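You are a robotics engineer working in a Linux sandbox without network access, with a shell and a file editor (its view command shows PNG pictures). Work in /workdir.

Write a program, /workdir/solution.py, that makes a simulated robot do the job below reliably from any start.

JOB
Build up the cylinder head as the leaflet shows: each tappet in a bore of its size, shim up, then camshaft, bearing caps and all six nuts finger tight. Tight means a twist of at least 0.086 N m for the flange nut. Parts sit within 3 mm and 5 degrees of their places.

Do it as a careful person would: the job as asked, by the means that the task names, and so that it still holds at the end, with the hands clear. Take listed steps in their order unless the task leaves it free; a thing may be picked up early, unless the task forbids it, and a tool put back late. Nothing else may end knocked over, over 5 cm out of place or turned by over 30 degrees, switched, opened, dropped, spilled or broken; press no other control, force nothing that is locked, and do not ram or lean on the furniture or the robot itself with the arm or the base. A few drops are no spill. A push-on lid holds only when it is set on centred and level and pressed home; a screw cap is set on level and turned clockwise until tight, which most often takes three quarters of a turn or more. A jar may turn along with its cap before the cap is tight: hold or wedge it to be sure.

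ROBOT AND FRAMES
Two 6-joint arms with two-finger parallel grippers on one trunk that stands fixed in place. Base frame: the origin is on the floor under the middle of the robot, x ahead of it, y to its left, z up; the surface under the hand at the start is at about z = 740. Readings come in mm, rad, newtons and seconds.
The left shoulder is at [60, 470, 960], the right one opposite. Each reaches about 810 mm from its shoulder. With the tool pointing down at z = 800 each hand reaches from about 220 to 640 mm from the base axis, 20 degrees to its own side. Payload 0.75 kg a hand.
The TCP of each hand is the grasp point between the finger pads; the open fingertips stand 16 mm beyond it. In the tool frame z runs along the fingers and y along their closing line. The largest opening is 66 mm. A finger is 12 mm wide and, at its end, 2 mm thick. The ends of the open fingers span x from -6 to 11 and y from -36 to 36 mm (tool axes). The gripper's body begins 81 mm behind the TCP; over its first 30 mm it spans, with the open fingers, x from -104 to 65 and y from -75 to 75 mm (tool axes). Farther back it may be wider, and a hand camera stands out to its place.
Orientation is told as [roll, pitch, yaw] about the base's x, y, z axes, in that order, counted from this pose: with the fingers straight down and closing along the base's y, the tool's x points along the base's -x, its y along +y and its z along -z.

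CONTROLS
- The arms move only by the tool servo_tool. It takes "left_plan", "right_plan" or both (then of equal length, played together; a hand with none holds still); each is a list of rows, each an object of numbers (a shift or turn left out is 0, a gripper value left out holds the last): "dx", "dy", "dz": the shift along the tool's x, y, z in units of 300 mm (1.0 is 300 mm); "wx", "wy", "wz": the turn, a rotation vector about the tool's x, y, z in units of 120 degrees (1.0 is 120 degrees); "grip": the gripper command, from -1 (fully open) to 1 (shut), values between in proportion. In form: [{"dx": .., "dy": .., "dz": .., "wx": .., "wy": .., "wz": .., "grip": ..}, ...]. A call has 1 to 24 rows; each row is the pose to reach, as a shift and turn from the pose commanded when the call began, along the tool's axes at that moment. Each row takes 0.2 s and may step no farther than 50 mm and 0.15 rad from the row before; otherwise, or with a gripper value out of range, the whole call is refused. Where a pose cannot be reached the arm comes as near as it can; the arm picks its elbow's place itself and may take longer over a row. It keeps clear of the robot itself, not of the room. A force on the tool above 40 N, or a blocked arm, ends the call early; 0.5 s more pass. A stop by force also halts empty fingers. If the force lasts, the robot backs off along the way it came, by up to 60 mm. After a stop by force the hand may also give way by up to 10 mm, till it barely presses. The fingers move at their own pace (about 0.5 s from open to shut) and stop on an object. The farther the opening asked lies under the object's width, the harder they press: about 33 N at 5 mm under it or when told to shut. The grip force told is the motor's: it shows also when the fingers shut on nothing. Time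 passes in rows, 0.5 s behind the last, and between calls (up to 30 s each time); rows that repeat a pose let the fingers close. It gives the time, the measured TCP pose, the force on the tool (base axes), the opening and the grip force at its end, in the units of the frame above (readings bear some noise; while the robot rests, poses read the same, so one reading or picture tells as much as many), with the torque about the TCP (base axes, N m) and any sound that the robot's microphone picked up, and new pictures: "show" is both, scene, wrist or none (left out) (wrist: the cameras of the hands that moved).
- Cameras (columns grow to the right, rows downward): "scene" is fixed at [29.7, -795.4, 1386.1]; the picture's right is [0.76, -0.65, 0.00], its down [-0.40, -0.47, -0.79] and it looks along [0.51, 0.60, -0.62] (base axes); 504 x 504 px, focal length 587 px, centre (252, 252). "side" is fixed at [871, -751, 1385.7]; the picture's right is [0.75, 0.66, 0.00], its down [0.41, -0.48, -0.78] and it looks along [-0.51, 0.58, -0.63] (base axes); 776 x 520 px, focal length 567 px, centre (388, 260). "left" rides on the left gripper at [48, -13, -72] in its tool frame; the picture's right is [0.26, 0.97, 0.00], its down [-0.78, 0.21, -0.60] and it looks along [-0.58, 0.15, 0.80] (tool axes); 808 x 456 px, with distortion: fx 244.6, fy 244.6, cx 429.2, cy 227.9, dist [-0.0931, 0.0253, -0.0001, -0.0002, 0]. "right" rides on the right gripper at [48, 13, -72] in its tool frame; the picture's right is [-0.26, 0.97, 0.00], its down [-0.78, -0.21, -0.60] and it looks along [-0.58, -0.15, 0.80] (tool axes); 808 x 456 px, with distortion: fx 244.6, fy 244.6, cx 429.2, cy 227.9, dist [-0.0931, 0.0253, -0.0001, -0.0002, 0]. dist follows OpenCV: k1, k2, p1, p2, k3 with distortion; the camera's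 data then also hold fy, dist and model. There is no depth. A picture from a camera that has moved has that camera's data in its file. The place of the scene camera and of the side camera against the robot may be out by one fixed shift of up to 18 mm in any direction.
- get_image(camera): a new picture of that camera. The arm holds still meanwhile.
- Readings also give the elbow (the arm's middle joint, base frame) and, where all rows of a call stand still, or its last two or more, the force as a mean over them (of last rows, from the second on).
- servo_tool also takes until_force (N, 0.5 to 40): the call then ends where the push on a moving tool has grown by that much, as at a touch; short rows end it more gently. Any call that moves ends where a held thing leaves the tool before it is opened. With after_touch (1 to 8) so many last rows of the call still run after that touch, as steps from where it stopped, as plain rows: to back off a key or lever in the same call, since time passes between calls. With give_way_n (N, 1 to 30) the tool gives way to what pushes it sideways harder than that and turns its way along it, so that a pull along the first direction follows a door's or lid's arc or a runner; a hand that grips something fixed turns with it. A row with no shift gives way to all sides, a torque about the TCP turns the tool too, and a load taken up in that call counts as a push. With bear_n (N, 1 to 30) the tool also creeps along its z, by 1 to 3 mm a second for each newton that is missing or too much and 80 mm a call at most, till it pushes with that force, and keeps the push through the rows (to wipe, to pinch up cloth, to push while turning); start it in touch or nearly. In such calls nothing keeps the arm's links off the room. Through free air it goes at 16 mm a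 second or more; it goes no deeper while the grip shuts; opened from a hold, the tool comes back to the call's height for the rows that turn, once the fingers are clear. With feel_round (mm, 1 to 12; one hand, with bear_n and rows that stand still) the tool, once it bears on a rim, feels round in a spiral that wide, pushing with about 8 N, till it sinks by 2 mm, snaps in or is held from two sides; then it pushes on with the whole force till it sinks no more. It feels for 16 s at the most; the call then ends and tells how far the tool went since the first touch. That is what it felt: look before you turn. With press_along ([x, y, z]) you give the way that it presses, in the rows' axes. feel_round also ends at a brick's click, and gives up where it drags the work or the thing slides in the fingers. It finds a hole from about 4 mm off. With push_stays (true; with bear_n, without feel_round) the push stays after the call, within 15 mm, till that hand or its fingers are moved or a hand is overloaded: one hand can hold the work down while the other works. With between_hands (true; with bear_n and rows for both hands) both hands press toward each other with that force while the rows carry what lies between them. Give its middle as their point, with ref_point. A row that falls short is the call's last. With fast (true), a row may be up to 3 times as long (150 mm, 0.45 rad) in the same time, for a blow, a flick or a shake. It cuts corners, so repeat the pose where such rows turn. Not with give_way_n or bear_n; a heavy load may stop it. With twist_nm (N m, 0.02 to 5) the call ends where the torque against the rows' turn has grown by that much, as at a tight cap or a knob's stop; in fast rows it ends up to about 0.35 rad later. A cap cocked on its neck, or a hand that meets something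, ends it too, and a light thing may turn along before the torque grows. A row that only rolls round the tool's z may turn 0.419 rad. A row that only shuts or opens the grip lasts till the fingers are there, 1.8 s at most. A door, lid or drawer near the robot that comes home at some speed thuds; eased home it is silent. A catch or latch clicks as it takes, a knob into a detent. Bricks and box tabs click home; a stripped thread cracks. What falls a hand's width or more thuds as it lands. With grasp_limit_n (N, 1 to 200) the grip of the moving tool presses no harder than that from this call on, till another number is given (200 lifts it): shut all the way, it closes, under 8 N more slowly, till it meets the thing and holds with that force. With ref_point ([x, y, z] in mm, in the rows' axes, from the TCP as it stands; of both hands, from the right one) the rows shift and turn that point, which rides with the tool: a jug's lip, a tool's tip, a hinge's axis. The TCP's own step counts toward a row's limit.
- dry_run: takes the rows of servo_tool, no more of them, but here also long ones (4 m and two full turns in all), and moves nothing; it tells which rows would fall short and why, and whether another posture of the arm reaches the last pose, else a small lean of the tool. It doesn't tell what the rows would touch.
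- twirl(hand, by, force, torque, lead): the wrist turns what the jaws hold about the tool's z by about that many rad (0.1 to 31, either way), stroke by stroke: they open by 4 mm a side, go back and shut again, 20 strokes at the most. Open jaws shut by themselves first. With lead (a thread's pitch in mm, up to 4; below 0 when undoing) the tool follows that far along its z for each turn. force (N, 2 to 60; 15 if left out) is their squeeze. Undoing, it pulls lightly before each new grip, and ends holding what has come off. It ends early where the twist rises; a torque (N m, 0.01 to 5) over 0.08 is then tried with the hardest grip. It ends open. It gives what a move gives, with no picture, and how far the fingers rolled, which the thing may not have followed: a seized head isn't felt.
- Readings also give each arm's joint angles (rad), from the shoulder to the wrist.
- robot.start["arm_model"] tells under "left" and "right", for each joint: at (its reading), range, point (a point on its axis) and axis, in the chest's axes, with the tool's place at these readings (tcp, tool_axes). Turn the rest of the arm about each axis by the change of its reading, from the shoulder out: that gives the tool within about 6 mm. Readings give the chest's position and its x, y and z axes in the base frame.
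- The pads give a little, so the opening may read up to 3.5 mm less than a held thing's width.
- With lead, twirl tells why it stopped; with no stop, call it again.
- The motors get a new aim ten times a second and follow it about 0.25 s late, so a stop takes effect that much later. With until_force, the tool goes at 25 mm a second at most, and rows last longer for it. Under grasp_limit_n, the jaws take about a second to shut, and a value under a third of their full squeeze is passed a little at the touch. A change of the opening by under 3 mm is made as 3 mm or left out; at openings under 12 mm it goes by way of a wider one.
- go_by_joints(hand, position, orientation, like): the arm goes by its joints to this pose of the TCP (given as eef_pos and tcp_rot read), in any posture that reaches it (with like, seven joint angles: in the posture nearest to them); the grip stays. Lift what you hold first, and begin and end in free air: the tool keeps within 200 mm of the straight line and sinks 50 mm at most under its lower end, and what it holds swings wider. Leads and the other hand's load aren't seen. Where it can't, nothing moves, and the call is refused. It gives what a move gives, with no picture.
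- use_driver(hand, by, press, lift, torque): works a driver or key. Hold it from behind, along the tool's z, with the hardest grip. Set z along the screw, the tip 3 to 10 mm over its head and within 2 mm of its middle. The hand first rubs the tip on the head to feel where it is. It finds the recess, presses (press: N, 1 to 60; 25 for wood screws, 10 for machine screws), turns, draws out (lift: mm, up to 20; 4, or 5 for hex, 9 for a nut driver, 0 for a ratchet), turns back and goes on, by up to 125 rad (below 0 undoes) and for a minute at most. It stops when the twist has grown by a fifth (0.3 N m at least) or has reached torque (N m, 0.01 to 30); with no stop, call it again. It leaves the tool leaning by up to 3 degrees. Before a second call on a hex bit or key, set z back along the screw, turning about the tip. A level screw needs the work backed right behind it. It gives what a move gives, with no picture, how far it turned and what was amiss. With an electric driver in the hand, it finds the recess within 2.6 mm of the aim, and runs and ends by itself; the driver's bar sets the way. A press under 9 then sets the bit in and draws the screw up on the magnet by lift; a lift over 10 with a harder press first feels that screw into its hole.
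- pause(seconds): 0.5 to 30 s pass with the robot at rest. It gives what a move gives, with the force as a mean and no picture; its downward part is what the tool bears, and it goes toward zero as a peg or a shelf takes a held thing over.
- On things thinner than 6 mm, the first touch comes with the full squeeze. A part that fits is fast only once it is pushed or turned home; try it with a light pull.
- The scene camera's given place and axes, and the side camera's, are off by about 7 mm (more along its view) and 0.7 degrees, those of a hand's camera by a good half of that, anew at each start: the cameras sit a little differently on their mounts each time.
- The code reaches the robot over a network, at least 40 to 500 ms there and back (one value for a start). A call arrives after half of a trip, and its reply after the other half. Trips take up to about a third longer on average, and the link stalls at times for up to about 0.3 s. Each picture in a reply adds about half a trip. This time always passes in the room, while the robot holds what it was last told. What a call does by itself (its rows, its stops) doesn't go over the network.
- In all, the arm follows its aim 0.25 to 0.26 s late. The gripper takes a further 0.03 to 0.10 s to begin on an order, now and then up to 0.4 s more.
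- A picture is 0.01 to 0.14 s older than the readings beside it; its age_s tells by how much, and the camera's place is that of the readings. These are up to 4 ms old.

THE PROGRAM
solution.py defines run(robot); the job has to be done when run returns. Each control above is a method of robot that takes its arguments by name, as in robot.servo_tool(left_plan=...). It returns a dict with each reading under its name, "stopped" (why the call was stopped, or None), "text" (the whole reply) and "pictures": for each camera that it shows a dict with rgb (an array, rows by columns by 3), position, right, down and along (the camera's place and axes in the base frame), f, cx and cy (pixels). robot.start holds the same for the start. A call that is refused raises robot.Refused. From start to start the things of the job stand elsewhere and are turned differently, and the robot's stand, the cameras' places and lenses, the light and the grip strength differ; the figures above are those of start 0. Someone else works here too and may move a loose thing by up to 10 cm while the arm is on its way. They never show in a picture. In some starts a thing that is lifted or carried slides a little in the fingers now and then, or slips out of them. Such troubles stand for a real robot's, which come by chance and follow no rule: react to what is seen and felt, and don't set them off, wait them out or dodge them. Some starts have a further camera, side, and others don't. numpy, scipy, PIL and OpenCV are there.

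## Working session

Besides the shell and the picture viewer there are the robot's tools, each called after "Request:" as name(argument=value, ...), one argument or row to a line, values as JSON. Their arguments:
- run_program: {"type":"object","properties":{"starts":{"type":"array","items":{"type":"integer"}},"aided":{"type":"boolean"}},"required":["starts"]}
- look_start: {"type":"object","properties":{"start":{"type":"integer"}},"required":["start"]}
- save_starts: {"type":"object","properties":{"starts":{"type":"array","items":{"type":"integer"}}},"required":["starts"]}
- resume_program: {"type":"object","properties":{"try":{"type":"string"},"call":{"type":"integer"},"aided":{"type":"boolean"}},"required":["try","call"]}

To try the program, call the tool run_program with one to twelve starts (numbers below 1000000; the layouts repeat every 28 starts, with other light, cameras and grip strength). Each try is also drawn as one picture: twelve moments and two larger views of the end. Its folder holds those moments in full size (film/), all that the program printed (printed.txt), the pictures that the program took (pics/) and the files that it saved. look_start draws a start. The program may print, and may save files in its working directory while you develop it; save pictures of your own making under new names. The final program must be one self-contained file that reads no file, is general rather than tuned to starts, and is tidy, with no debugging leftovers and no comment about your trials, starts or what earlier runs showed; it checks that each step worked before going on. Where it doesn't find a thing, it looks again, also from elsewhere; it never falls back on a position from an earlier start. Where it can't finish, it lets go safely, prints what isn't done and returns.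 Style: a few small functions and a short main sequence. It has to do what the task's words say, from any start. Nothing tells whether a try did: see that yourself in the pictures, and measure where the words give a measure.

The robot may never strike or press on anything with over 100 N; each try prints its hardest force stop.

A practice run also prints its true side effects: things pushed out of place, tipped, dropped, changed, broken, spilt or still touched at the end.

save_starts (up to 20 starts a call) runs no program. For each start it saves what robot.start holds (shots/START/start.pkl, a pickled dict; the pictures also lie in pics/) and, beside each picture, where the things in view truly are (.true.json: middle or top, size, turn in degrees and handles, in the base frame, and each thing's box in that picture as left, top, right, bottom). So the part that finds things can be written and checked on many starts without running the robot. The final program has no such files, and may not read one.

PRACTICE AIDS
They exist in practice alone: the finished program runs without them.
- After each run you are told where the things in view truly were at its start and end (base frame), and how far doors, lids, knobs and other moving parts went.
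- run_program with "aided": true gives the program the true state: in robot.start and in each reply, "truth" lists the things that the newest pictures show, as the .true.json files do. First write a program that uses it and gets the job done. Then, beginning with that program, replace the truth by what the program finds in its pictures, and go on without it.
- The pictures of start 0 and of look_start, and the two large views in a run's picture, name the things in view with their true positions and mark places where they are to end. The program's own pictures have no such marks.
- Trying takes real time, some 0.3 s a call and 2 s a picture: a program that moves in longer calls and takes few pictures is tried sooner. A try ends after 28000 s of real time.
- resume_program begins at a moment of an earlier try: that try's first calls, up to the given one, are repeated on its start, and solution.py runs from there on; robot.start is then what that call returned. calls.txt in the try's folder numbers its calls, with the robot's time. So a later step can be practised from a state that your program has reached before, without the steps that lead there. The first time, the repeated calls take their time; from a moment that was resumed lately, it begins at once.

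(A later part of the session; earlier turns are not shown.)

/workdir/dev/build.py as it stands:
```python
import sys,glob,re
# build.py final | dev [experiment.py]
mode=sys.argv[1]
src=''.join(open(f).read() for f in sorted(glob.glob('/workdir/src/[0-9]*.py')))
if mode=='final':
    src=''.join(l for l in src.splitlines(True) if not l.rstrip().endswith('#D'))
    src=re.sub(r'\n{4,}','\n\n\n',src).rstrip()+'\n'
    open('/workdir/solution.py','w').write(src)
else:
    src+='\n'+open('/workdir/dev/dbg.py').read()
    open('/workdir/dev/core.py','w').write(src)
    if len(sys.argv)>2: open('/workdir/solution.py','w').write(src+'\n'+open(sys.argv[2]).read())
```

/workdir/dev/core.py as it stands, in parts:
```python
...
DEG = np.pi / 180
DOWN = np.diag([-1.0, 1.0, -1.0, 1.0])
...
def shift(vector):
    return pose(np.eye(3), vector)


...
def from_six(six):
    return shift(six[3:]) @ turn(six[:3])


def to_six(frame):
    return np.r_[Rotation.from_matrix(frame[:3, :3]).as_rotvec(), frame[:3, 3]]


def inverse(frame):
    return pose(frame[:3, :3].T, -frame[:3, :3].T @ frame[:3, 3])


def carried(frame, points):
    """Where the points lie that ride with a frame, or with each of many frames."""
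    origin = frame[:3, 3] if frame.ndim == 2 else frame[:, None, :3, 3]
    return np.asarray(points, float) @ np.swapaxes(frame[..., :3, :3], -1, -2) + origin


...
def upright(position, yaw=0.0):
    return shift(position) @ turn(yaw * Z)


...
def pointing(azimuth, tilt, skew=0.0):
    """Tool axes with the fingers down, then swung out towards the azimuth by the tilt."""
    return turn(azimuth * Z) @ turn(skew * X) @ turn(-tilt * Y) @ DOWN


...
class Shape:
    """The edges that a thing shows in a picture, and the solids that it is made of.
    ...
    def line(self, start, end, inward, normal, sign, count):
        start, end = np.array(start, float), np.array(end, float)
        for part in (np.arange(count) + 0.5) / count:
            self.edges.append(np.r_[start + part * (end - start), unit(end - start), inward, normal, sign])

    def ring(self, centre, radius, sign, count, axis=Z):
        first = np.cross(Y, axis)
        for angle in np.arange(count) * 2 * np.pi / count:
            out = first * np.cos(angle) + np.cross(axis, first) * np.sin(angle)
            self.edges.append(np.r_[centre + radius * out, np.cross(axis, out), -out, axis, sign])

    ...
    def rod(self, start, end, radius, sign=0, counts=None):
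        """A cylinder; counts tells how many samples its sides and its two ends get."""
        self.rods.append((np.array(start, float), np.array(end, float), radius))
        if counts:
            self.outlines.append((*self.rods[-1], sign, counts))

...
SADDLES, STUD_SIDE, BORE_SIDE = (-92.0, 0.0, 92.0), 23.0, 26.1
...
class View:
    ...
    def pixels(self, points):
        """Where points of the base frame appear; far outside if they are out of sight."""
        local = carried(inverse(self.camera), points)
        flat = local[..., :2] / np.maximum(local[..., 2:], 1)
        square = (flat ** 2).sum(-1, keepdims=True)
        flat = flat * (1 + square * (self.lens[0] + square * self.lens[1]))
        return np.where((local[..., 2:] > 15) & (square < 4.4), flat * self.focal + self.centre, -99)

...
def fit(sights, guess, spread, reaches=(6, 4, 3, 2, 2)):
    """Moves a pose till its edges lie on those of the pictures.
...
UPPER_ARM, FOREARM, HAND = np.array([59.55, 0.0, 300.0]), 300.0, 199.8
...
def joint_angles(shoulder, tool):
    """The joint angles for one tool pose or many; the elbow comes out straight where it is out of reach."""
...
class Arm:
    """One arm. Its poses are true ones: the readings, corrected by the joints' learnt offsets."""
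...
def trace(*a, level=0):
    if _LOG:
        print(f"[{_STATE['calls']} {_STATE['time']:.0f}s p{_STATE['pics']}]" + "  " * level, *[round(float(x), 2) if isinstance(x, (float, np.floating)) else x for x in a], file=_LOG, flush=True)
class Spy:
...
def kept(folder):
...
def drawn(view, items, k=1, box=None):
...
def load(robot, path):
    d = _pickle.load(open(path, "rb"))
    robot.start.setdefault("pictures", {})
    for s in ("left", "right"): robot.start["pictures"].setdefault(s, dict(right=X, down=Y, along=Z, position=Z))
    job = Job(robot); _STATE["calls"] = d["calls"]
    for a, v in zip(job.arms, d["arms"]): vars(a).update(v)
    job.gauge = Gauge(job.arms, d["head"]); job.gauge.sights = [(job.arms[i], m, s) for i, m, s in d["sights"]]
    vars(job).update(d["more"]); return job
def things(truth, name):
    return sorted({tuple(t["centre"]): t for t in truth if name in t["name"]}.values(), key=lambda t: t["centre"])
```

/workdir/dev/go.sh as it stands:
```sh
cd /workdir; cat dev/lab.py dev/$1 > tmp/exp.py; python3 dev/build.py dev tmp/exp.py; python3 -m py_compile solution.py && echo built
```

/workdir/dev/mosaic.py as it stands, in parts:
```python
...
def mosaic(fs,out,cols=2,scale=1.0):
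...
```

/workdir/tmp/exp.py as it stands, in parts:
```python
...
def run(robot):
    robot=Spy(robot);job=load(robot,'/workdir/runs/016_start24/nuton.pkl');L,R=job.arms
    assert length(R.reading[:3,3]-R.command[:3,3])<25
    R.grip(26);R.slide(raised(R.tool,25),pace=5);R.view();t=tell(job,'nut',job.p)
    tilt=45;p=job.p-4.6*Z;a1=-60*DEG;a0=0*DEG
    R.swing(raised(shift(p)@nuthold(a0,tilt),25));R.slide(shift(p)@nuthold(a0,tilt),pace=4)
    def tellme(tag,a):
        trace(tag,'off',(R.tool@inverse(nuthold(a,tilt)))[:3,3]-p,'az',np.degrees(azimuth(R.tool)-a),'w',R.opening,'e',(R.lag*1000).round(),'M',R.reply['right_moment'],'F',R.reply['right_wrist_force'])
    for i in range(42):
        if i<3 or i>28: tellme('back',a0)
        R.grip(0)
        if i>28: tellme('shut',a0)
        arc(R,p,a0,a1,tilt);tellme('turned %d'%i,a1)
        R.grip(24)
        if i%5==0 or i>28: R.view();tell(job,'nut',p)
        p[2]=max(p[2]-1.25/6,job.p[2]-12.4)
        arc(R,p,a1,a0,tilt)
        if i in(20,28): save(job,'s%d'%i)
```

```bash
cd /workdir/dev && cat mosaic.py && cat > ../tmp/v1.py <<'E'
import sys; sys.path.insert(0,'/workdir/dev')
from core import *
from mosaic import mosaic
V=kept('/workdir/runs/015_start24'); print([v.info['tag'] for v in V])
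W=kept('/workdir/runs/012_start0')
ims=[drawn(v,[]) for v in (V[0],V[1],V[3],V[5])]+[drawn(W[10],[]),drawn(W[11],[])]
mosaic(ims,'/workdir/tmp/a.png',2,1)
E
python3 ../tmp/v1.py
```

```text
import cv2, numpy as np, sys
def mosaic(fs,out,cols=2,scale=1.0):
    ims=[]
    for f in fs:
        i=cv2.imread(f) if isinstance(f,str) else f
        if scale!=1: i=cv2.resize(i,None,fx=scale,fy=scale,interpolation=cv2.INTER_AREA if scale<1 else cv2.INTER_CUBIC)
        if isinstance(f,str): cv2.putText(i,f.split('/')[-1][:-4],(4,14),0,0.5,(0,255,255),1)
        ims.append(i)
    h=max(i.shape[0] for i in ims);w=max(i.shape[1] for i in ims)
    ims=[cv2.copyMakeBorder(i,0,h-i.shape[0],0,w-i.shape[1],0) for i in ims]
    while len(ims)%cols: ims.append(ims[0]*0)
    cv2.imwrite(out,np.vstack([np.hstack(ims[r:r+cols]) for r in range(0,len(ims),cols)]))
if __name__=='__main__':
    mosaic(sys.argv[4:],sys.argv[1],int(sys.argv[2]),float(sys.argv[3]))
['far', 'hover', 'near', 'at', 'held', 'head', 'held2', 'head', 'head', 'seated']
```

View /workdir/tmp/a.png

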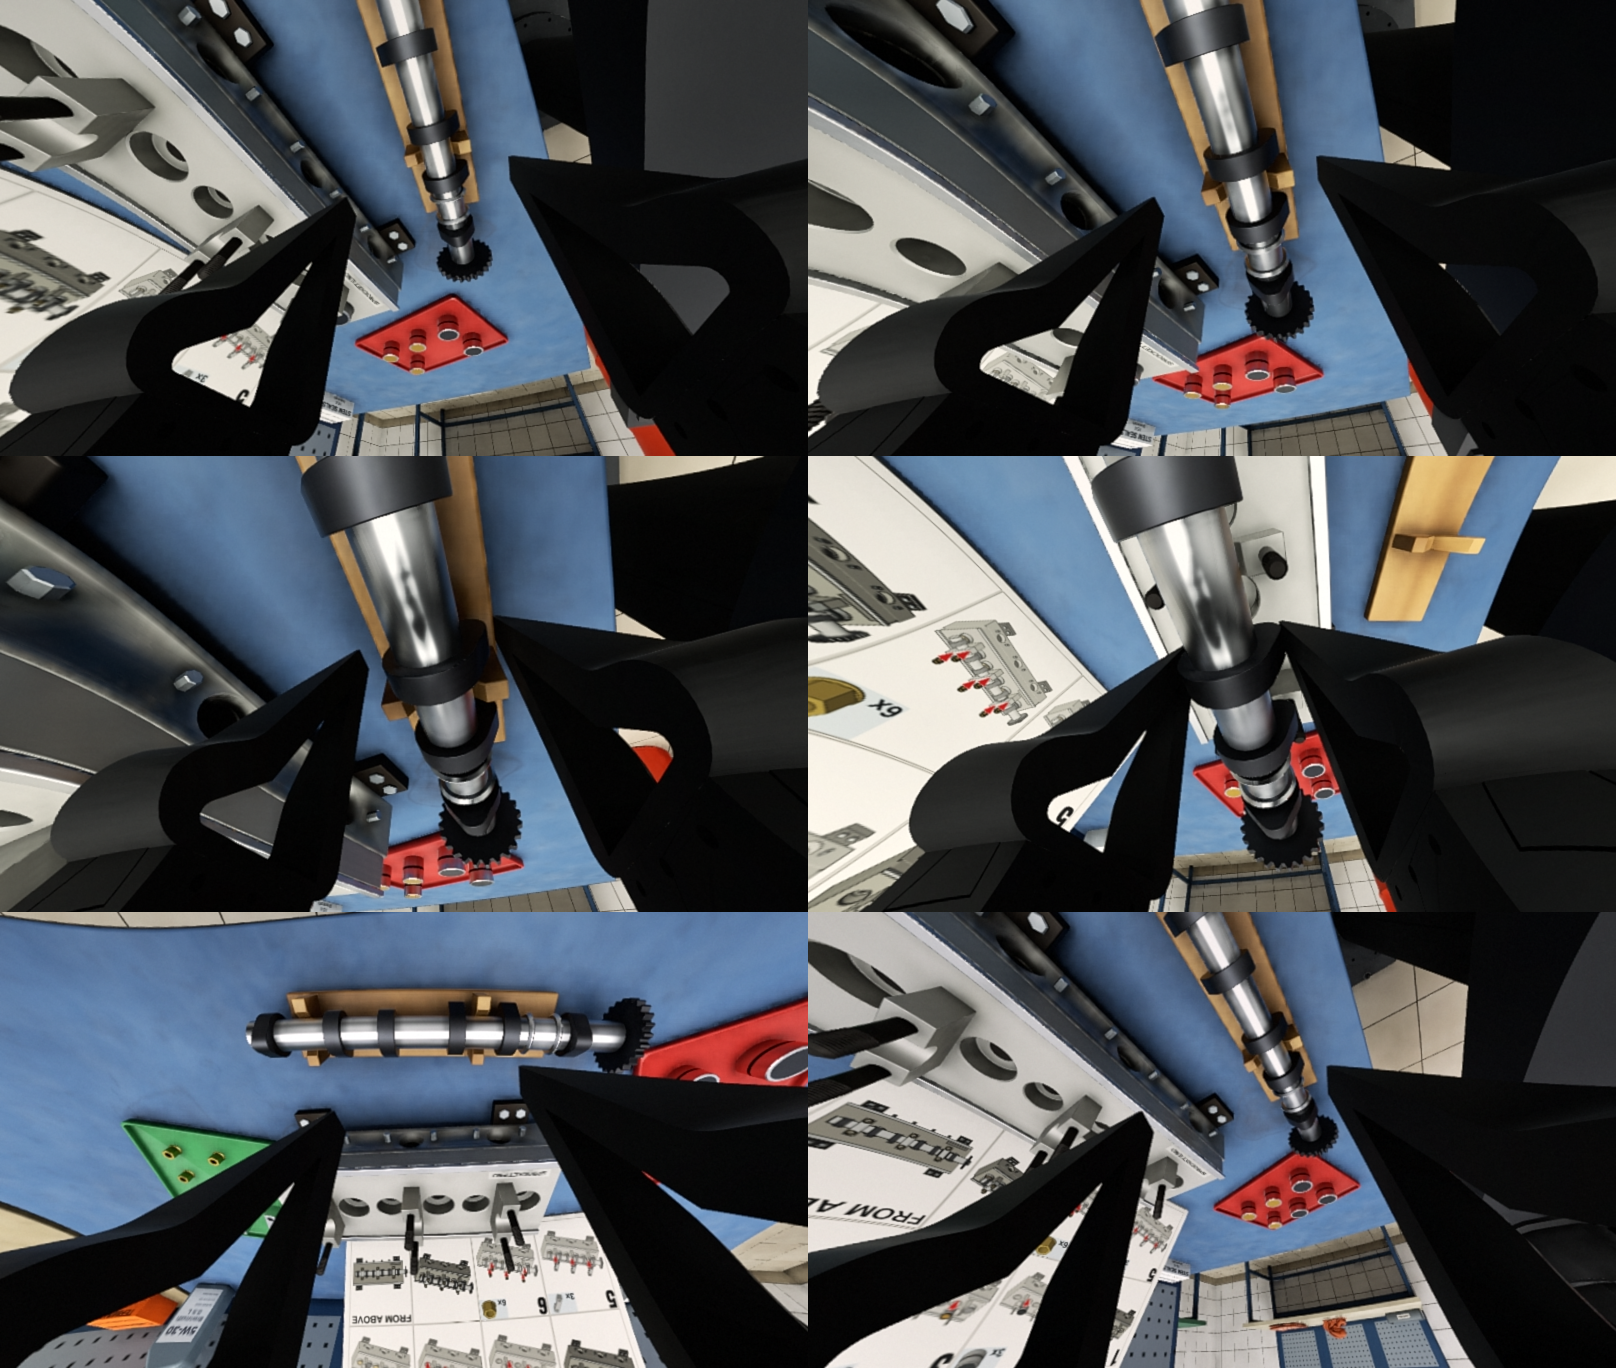

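```bash
cd /workdir/dev && cat > ../tmp/v2.py <<'E'
import sys; sys.path.insert(0,'/workdir/dev')
from core import *
from mosaic import mosaic
def cam():
    s=Shape()
    s.rod(-133.3 * X, 173.7 * X, 12, 0, (60, 6, 0))
    for k,lobe in enumerate([sd+w*BORE_SIDE for sd in SADDLES for w in(-1,1)]):
        a=(0,120,120,-120,-120,0)[k]*DEG;n=np.array([0,-np.sin(a),np.cos(a)])
        s.rod((lobe-6)*X,(lobe+6)*X,15.5,-1,(4,10,10))
        s.rod((lobe-6)*X+16*n,(lobe+6)*X+16*n,7.5,-1,(4,5,5))
        for w in(-1,1): s.ring((lobe+6*w)*X,12,1,16,w*X)
    for c in (81,103): s.rod((c-1.5)*X,(c+1.5)*X,15.5)
    s.rod(157.7*X,167*X,28,-1,(2,20,20))
    return s
C=cam()
V=kept('/workdir/runs/015_start24')
ims=[]
for i in (0,1,2,3,4,6):
    v=V[i];F,share,n=fit([(v,C)],v.info['frame'],(.05,.02,.03,4,4,4),(6,4,3,2,2,2))
    print(v.info['tag'],share,n,to_six(inverse(v.info['frame'])@F)*[57,57,57,1,1,1],F[:3,3])
    if i in(1,3,6):
      for u in (-26.1+6,26.1-6,65.9-6,118.1-6):
        g=np.arange(-30,30,.2);P=np.stack(np.broadcast_arrays(u,-g[None],-g[:,None]),-1)
        im=cv2.remap(v.rgb[...,::-1],v.pixels(carried(F,P)).astype(np.float32),None,cv2.INTER_CUBIC)
        im=(255*(im/255.)**.55).astype(np.uint8)
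        for r in (12,15.5,23.5): cv2.circle(im,(150,150),int(r*5),(0,255,255),1)
        ims.append(im)
mosaic(ims,'/workdir/tmp/a.png',4,1)
E
python3 ../tmp/v2.py
```

```text
far 0.6099585062240664 147 [-0.79  0.06  0.04 -0.04 -0.11 -0.53] [ 283.17 -172.34  777.67]
hover 0.4888888888888889 110 [-1.04  0.    0.03 -0.01 -0.04 -0.11] [ 282.97 -172.97  778.04]
near 0.423963133640553 92 [-0.87 -0.06  0.16 -0.02 -0.09 -0.28] [ 282.91 -172.97  778.01]
at 0.4375 91 [-0.68  0.31 -0.06 -0.04 -0.05  0.06] [ 283.3  -172.93  778.21]
held 0.36 72 [-0.96  0.24  0.51  0.04 -1.89 -1.2 ] [ 283.93 -175.73  810.63]
held2 0.3465346534653465 70 [-4.17 -0.   -0.11 -0.11  0.01 -0.01] [ 454.08 -161.42  890.61]
```

View /workdir/tmp/a.png

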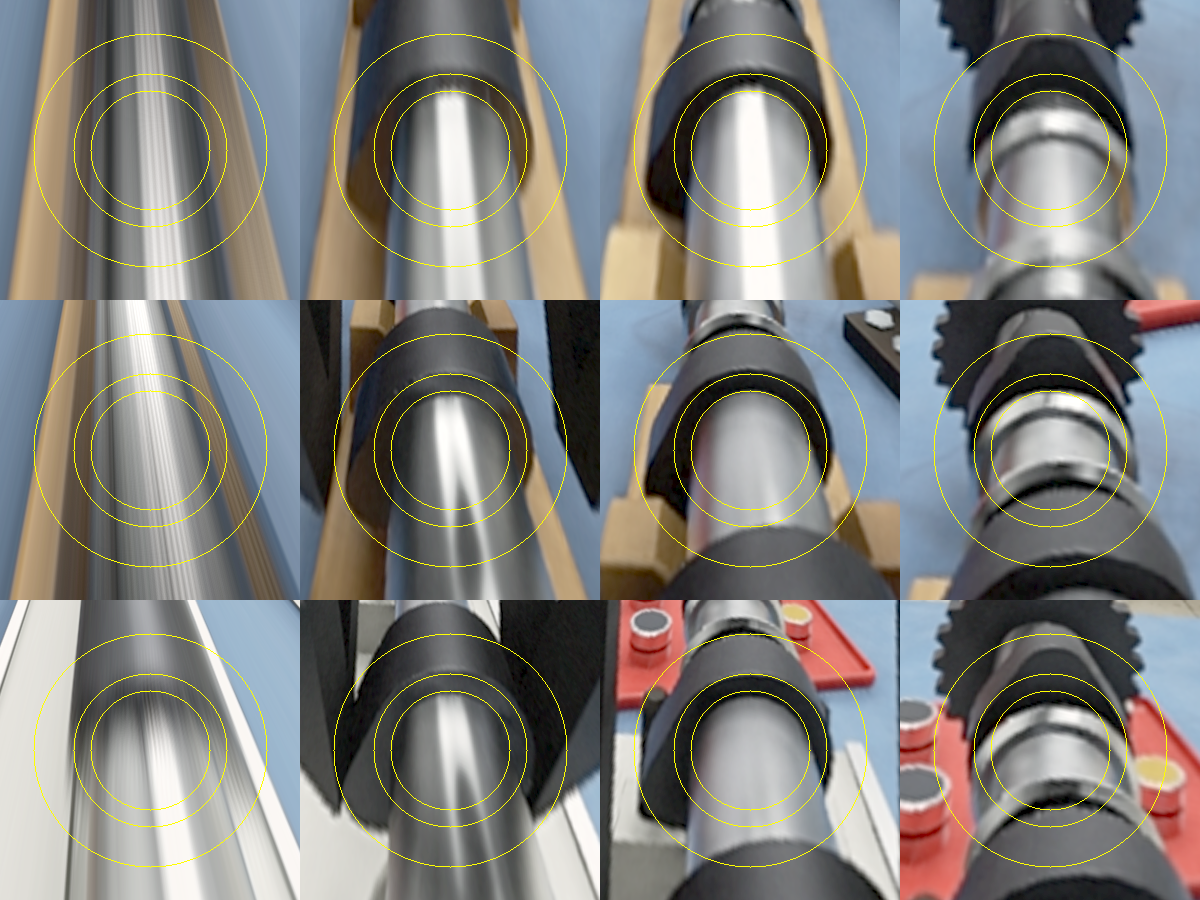

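```bash
cd /workdir/dev && cat > ../tmp/v3.py <<'E'
import sys,time; sys.path.insert(0,'/workdir/dev')
from core import *
from mosaic import mosaic
def shade(rgb): return 16*np.sqrt(rgb.max(2))
def capped(rgb): return np.minimum(rgb.max(2),130)*1.0
def cam(col,base=15.9,side=40):
    s=Shape(col)
    s.rod(-133.3 * X, 173.7 * X, 12, 0, (side, 0, 0))
    for k,lobe in enumerate([sd+w*BORE_SIDE for sd in SADDLES for w in(-1,1)]):
        a=(0,120,120,-120,-120,0)[k]*DEG;n=np.array([0,-np.sin(a),np.cos(a)])
        for out,r,c in((0,base,(3,10,10)),(9,11.2,(3,8,8)),(17.3,6.2,(3,6,6))):
            s.rod((lobe-6)*X+out*n,(lobe+6)*X+out*n,r,-1,c)
        for w in(-1,1): s.ring((lobe+6*w)*X,12,1,20,w*X)
    for c in (81,103): s.rod((c-1.5)*X,(c+1.5)*X,15.5)
    s.rod(157.7*X,167*X,28,-1,(2,20,20))
    return s
rng=np.random.default_rng(0)
for col in (brightness,shade,capped):
  C=cam(col);print(col.__name__)
  for s,off in((24,(3.3,.3,-2)),(0,(-4.5,2.1,-3.3)),(27,(.8,4.5,-3.3))):
    V=kept('/workdir/runs/012_start%d'%s)[8:]
    t=things(V[0].info['truth'],'camshaft')[0];F0=upright(np.array(t['centre'])+off,np.radians(t['yaw']+180))@shift(-20.2*X)
    o=[];t0=time.time()
    for v in V:
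        F,share,n=fit([(v,C)],F0@from_six(rng.normal(size=6)*[.05,.0,.01,2,2,1]),(.1,.01,.03,5,5,3),(6,4,3,2,2,2))
        o.append(np.r_[to_six(inverse(F0)@F)*[57,57,57,1,1,1],share,n])
    o=np.array(o);print(s,np.median(o,0),o.std(0),round(time.time()-t0,1))
V=kept('/workdir/runs/015_start24');C=cam(shade);ims=[]
for i in (0,1,2,3,4,6,9):
    v=V[i];o=[]
    for k in range(6):
        F,share,n=fit([(v,C)],v.info['frame']@from_six(rng.normal(size=6)*[.03,.01,.01,1,1,1]),(.1,.03,.03,4,4,4),(8,5,3,2,2,2))
        o.append(np.r_[to_six(inverse(v.info['frame'])@F)*[57,57,57,1,1,1],share,n])
    o=np.array(o);print(v.info['tag'],np.median(o,0),o.std(0))
    if i in(0,3,6,9): ims.append(drawn(v,[(C,F)],1.5)[:,400:1000])
mosaic(ims,'/workdir/tmp/a.png',4,.7)
E
python3 ../tmp/v3.py
```

```text
brightness
24 [  0.5    0.1    0.39   1.07  -0.16  -0.23   0.68 213.5 ] [ 1.02  0.18  0.08  0.17  0.23  0.57  0.03 45.28] 0.3
0 [  0.48   0.16   0.21  -0.31   0.96   0.46   0.66 200.  ] [ 0.68  0.32  0.09  0.37  0.37  0.6   0.03 45.51] 0.3
27 [  1.41   0.33   0.62   0.77   1.13  -0.74   0.67 170.5 ] [ 6.45  0.56  0.31  0.6   0.78  0.98  0.07 23.99] 0.3
shade
24 [  0.34   0.05   0.36   1.09  -0.15  -0.18   0.71 224.  ] [ 0.8   0.16  0.06  0.19  0.25  0.66  0.03 47.99] 0.4
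0 [ -0.08   0.12   0.18  -0.3    1.11   0.61   0.69 214.  ] [ 2.06  0.23  1.37  0.32  0.66  0.42  0.17 71.24] 0.4
27 [  0.52   0.23   0.69   0.8    1.15  -0.1    0.72 199.  ] [ 1.73  0.16  0.11  0.64  0.66  0.85  0.04 23.41] 0.4
capped
24 [  0.7    0.09   0.42   1.06  -0.2   -0.55   0.65 201.5 ] [ 7.09  0.18  0.51  0.32  1.43  1.44  0.1  54.06] 0.4
0 [  0.02   0.07   0.22  -0.31   1.15   0.5    0.64 194.  ] [ 2.44  0.27  0.06  0.47  0.22  1.4   0.05 47.87] 0.4
27 [  0.84   0.29   0.64   0.78   0.94  -0.06   0.66 173.  ] [ 3.23  0.37  0.13  0.64  0.69  1.44  0.05 18.28] 0.4
far [ -0.18   0.07   0.02  -0.04  -0.11  -0.68   0.73 173.  ] [0.06 0.02 0.   0.   0.   0.02 0.01 1.21]
hover [  1.28  -0.01   0.08  -0.02  -0.27  -0.25   0.58 134.5 ] [0.09 0.03 0.02 0.   0.02 0.02 0.   0.96]
near [ 2.31  0.92 -0.13 -0.02 -0.23 -0.09  0.42 89.5 ] [0.54 0.51 0.16 0.02 0.06 0.16 0.01 3.58]
at [ 1.56 -0.17  0.06 -0.03 -0.15 -0.52  0.48 98.5 ] [0.06 0.02 0.01 0.   0.01 0.01 0.01 1.38]
held [-0.57 -0.05  1.12  0.15 -2.76 -1.67  0.43 89.  ] [1.2  0.18 0.04 0.5  0.07 0.57 0.02 3.72]
held2 [-2.1   1.56 -0.09 -0.02 -0.14 -0.16  0.44 90.5 ] [2.2  0.65 0.1  0.05 0.05 0.16 0.04 6.32]
seated [ -4.85  -0.42  -0.01   0.02  -0.06  -0.69   0.6  136.  ] [0.26 0.03 0.01 0.   0.02 0.01 0.   1.57]
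```

View /workdir/tmp/a.png

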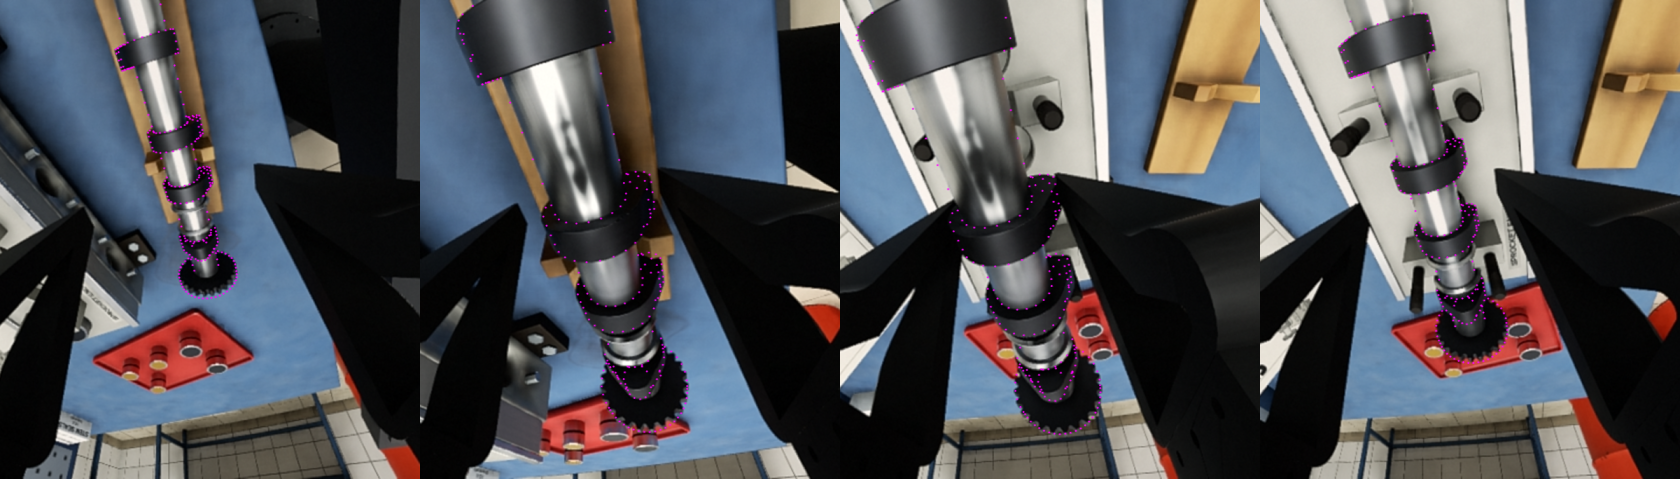

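```bash
cd /workdir/dev && cat > ../tmp/v4.py <<'E'
import sys,time; sys.path.insert(0,'/workdir/dev')
from core import *
from mosaic import mosaic
ims=[]
def ortho(v,F,z):
    u,w=np.meshgrid(np.arange(-150,150,.4),np.arange(50,-50,-.4))
    P=carried(F,np.stack([u,w,0*u],-1).reshape(-1,3));P[:,2]=z
    im=cv2.remap(v.rgb[...,::-1],v.pixels(P).reshape(*u.shape,2).astype(np.float32),None,cv2.INTER_CUBIC)
    for x in range(-140,141,20): cv2.line(im,(int((x+150)/.4),0),(int((x+150)/.4),12),(0,255,255));cv2.putText(im,str(x),(int((x+150)/.4)-10,24),0,.35,(0,255,255))
    for y in range(-40,41,10): cv2.line(im,(0,int((50-y)/.4)),(12,int((50-y)/.4)),(0,255,255))
    return im
V=kept('/workdir/runs/016_start24');F=upright([283.2,-172.8,0],77.4*DEG)
print([v.info['tag'] for v in V])
for i in (4,5,6,11): ims.append(ortho(V[i],F,749))
W=kept('/workdir/runs/012_start0');t=things(W[0].info['truth'],'camshaft')[0];F0=upright(np.array(t['centre'])+(-4.5,2.1,-3.3),np.radians(t['yaw']+180))@shift(-20.2*X)
for i in (8,10,12,13): ims.append(ortho(W[i],F0,748))
mosaic(ims,'/workdir/tmp/a.png',2,1)
for d in (570,585,590,594,598,602): print(d,joint_angles(np.zeros(3),shift([d,0,-199.8])@DOWN))
E
python3 ../tmp/v4.py; grep -h -i -E "short|reach" ../runs/007_start*/*.txt ../runs/009*/trace.txt ../runs/01[01]*/trace.txt | cut -c1-220 | head -12; python3 - <<'E'
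import pickle
d=pickle.load(open('/workdir/shots/0/start.pkl','rb'));print([ (j['range']) for j in d['arm_model']['left']['joints']] if 'joints' in d['arm_model']['left'] else d['arm_model']['left'])
E
```

```text
['hover', 'near', 'at', 'held', 'head', 'head', 'head', 'hover', 'near', 'at', 'held', 'head', 'head', 'head', 'hover', 'near', 'at', 'held', 'head', 'head']
570 [0.   1.03 0.89 0.   1.22 0.  ]
585 [0.   1.11 0.72 0.   1.31 0.  ]
590 [0.   1.15 0.65 0.   1.34 0.  ]
594 [0.   1.18 0.59 0.   1.37 0.  ]
598 [0.   1.22 0.52 0.   1.41 0.  ]
602 [0.   1.26 0.42 0.   1.46 0.  ]
[87 150s p82] !! reach ['left hand out of reach, approached as far as the arm can']
[88 151s p82] !! reach ['left hand out of reach, approached as far as the arm can']
[89 152s p82] !! reach ['left hand out of reach, approached as far as the arm can']
[90 155s p82] !! reach ['left hand out of reach, approached as far as the arm can']
[91 156s p82] !! reach ['left hand out of reach, approached as far as the arm can']
[93 161s p82] !! reach ['left hand out of reach, approached as far as the arm can']
[109 192s p105] !! reach ['left hand out of reach, approached as far as the arm can']
[110 193s p105] !! reach ['left hand out of reach, approached as far as the arm can']
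[111 194s p105] !! reach ['left hand out of reach, approached as far as the arm can']
[119 206s p105] !! reach ['left hand out of reach, approached as far as the arm can']
[120 208s p105] !! reach ['left hand out of reach, approached as far as the arm can']
[142 240s p141] !! reach ['left hand out of reach, approached as far as the arm can']
{'at': [1.12102, 0.69377, 0.0, 0.68417, 0.00157, 1.78093, 1.11858], 'range': [[-3.05433, 3.05433], [-1.81514, 1.22173], [0.0, 0.0], [0.03491, 3.10669], [-3.05433, 3.05433], [-1.8326, 2.19911], [-3.05433, 3.05433]], 'point': [[60.0, 470.0, -48.1], [60.0, 470.0, 0.0], [60.0, 470.0, 0.0], [163.3, 256.0, 192.6], [248.7, 79.2, 230.9], [291.3, -9.1, 250.1], [290.4, -7.6, 145.3]], 'axis': [[0.0, 0.0, -1.0], [0.9005, 0.4348, 0.0], [0.0, 0.0, 0.0], [0.9005, 0.4348, 0.0], [-0.4267, 0.8838, -0.1917], [0.9007, 0.4345, -0.0015], [0.0089, -0.0149, 0.9999]], 'slides': [False, False, False, False, False, False, False], 'tcp': [289.6, -6.2, 50.4], 'tool_axes': [[-1.0, 0.0019, 0.0081], [0.002, 0.9999, 0.0148], [-0.0081, 0.0149, -0.9999]]}
```

View /workdir/tmp/a.png

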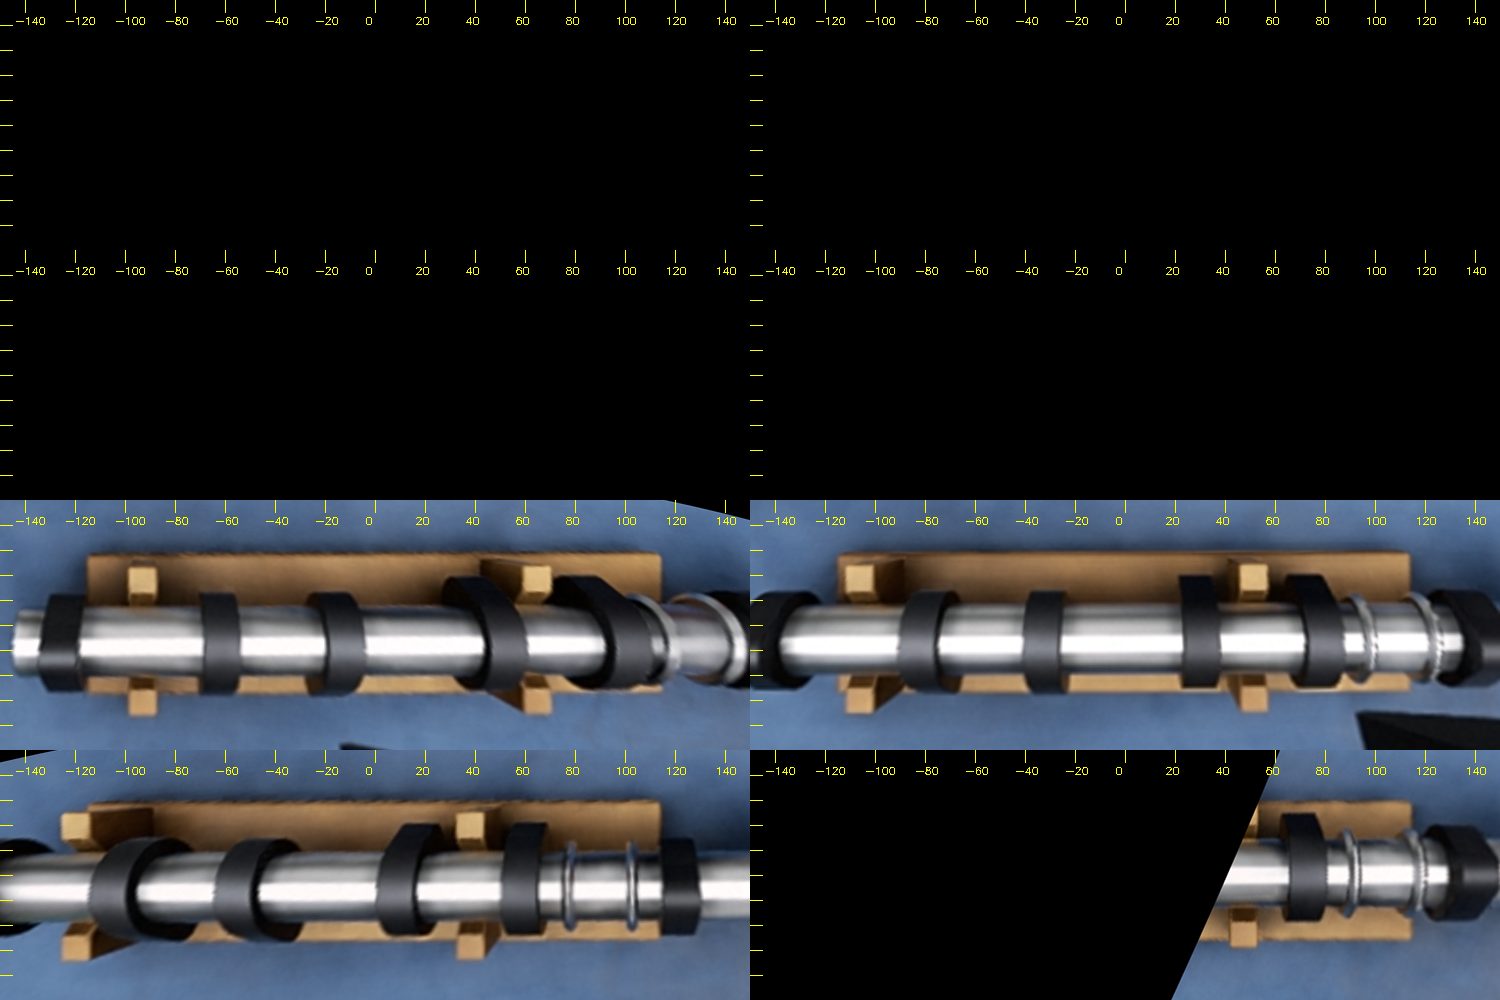

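```bash
cd /workdir && cat > dev/x9.py <<'E'
def run(robot):
    robot=Spy(robot);a=Arm(robot,'right')
    for h,tilt in ((-90,50),(-50,50),(0,50),(0,20),(60,20)):
        rows=[]
        for d in range(584,607):
            R=pointing(.4,tilt*DEG);w=a.shoulder+np.sqrt(d*d-h*h)*np.array([np.cos(.4),np.sin(.4),0])+h*Z
            T=shift(w+HAND*R[:3,2])@R;st=to_six(inverse(a.command)@T)/np.repeat([120*DEG,300],3)
            rows.append(dict(zip(("wx","wy","wz","dx","dy","dz"),st.tolist())))
        r=robot.dry_run(right_plan=rows);trace(h,tilt,joint_angles(a.shoulder,T),r['text'][:500])
E
sh dev/go.sh x9.py
```

```text
built
```

Request:
run_program(
  starts=[24],
  aided=true,
)

```text
start 24: the program ran to its end; ended at 1 s after 5 calls; force stops 0; side effects: none; picture: runs/020_start24/film.png
truly, at the start (base frame, mm): large tappet middle [446.0, 215.0, 757.0], turned -78.0 degrees; small tappet middle [461.0, 146.0, 757.0], turned -78.0 degrees; large tappet middle [400.0, 133.0, 757.0], turned -78.0 degrees; small tappet middle [507.0, 227.0, 757.0], turned -78.0 degrees; large tappet middle [386.0, 202.0, 757.0], turned -78.0 degrees; small tappet middle [521.0, 159.0, 757.0], turned -78.0 degrees; camshaft middle [284.0, -154.0, 780.0], turned -103.0 degrees; bearing cap middle [513.0, -390.0, 754.0], turned -95.0 degrees; bearing cap middle [508.0, -447.0, 754.0], turned -95.0 degrees; bearing cap middle [503.0, -505.0, 754.0], turned -95.0 degrees; flange nut middle [434.0, -383.0, 750.0], turned -95.0 degrees; flange nut middle [388.0, -379.0, 750.0], turned -95.0 degrees; flange nut middle [429.0, -440.0, 750.0], turned -95.0 degrees; flange nut middle [383.0, -436.0, 750.0], turned -95.0 degrees; flange nut middle [424.0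, -498.0, 750.0], turned -95.0 degrees; flange nut middle [378.0, -494.0, 750.0], turned -95.0 degrees
truly, at the end (base frame, mm): large tappet middle [446.0, 215.0, 757.0], turned -78.0 degrees; small tappet middle [461.0, 146.0, 757.0], turned -78.0 degrees; large tappet middle [400.0, 133.0, 757.0], turned -78.0 degrees; small tappet middle [507.0, 227.0, 757.0], turned -78.0 degrees; large tappet middle [386.0, 202.0, 757.0], turned -78.0 degrees; small tappet middle [521.0, 159.0, 757.0], turned -78.0 degrees; camshaft middle [284.0, -154.0, 780.0], turned -103.0 degrees; bearing cap middle [513.0, -390.0, 754.0], turned -95.0 degrees; bearing cap middle [508.0, -447.0, 754.0], turned -95.0 degrees; bearing cap middle [503.0, -505.0, 754.0], turned -95.0 degrees; flange nut middle [434.0, -383.0, 750.0], turned -95.0 degrees; flange nut middle [388.0, -379.0, 750.0], turned -95.0 degrees; flange nut middle [429.0, -440.0, 750.0], turned -95.0 degrees; flange nut middle [383.0, -436.0, 750.0], turned -95.0 degrees; flange nut middle [424.0, -498.0, 750.0], turned -95.0 degrees; flange nut middle [378.0, -494.0, 750.0], turned -95.0 degrees
```

```bash
cd /workdir && cut -c1-520 runs/020_start24/trace.txt
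```

```text
[1 0s p0] -90 50 [ 0.4   1.52  0.2  -0.    0.55 -0.  ] right hand would fall short: row 1, 2, 3, 4, 5, 6, 7, 8, 9, 10, 11, 12, 13, 14, 15, 16, 17, 18, 19, 20, 21, 22, 23 (row 1: joint 2 at its end (1 is at the shoulder); short by 7.0 mm and 0.017 rad; no clear posture reaches the last pose from here)
[2 0s p0] -50 50 [ 0.4   1.46  0.2   0.    0.62 -0.  ] right hand would fall short: row 9, 10, 11, 12, 13, 14, 15, 16, 17, 18, 19, 20, 21, 22, 23 (row 9: joint 2 at its end (1 is at the shoulder); short by 3.0 mm and 0.0 rad; no clear posture reaches the last pose from here)
[3 0s p0] 0 50 [ 0.4   1.37  0.2   0.    0.7  -0.  ] right hand would fall short: row 19, 20, 21, 22, 23 (row 19: joint 2 at its end (1 is at the shoulder); short by 4.0 mm and 0.0 rad; no clear posture reaches the last pose from here)
[4 0s p0] 0 20 [ 0.4   1.37  0.2   0.    1.22 -0.  ] right hand would fall short: row 19, 20, 21, 22, 23 (row 19: joint 2 at its end (1 is at the shoulder); short by 3.0 mm and 0.0 rad; no clear posture reaches the last pose from here; it does with the tool turned by [0.105, -0.244, 0.0] rad about the base axes)
[5 0s p0] !! reach ['every row is in reach']
[5 0s p0] 60 20 [0.4  1.28 0.2  0.   1.32 0.  ] every row is in reach
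```

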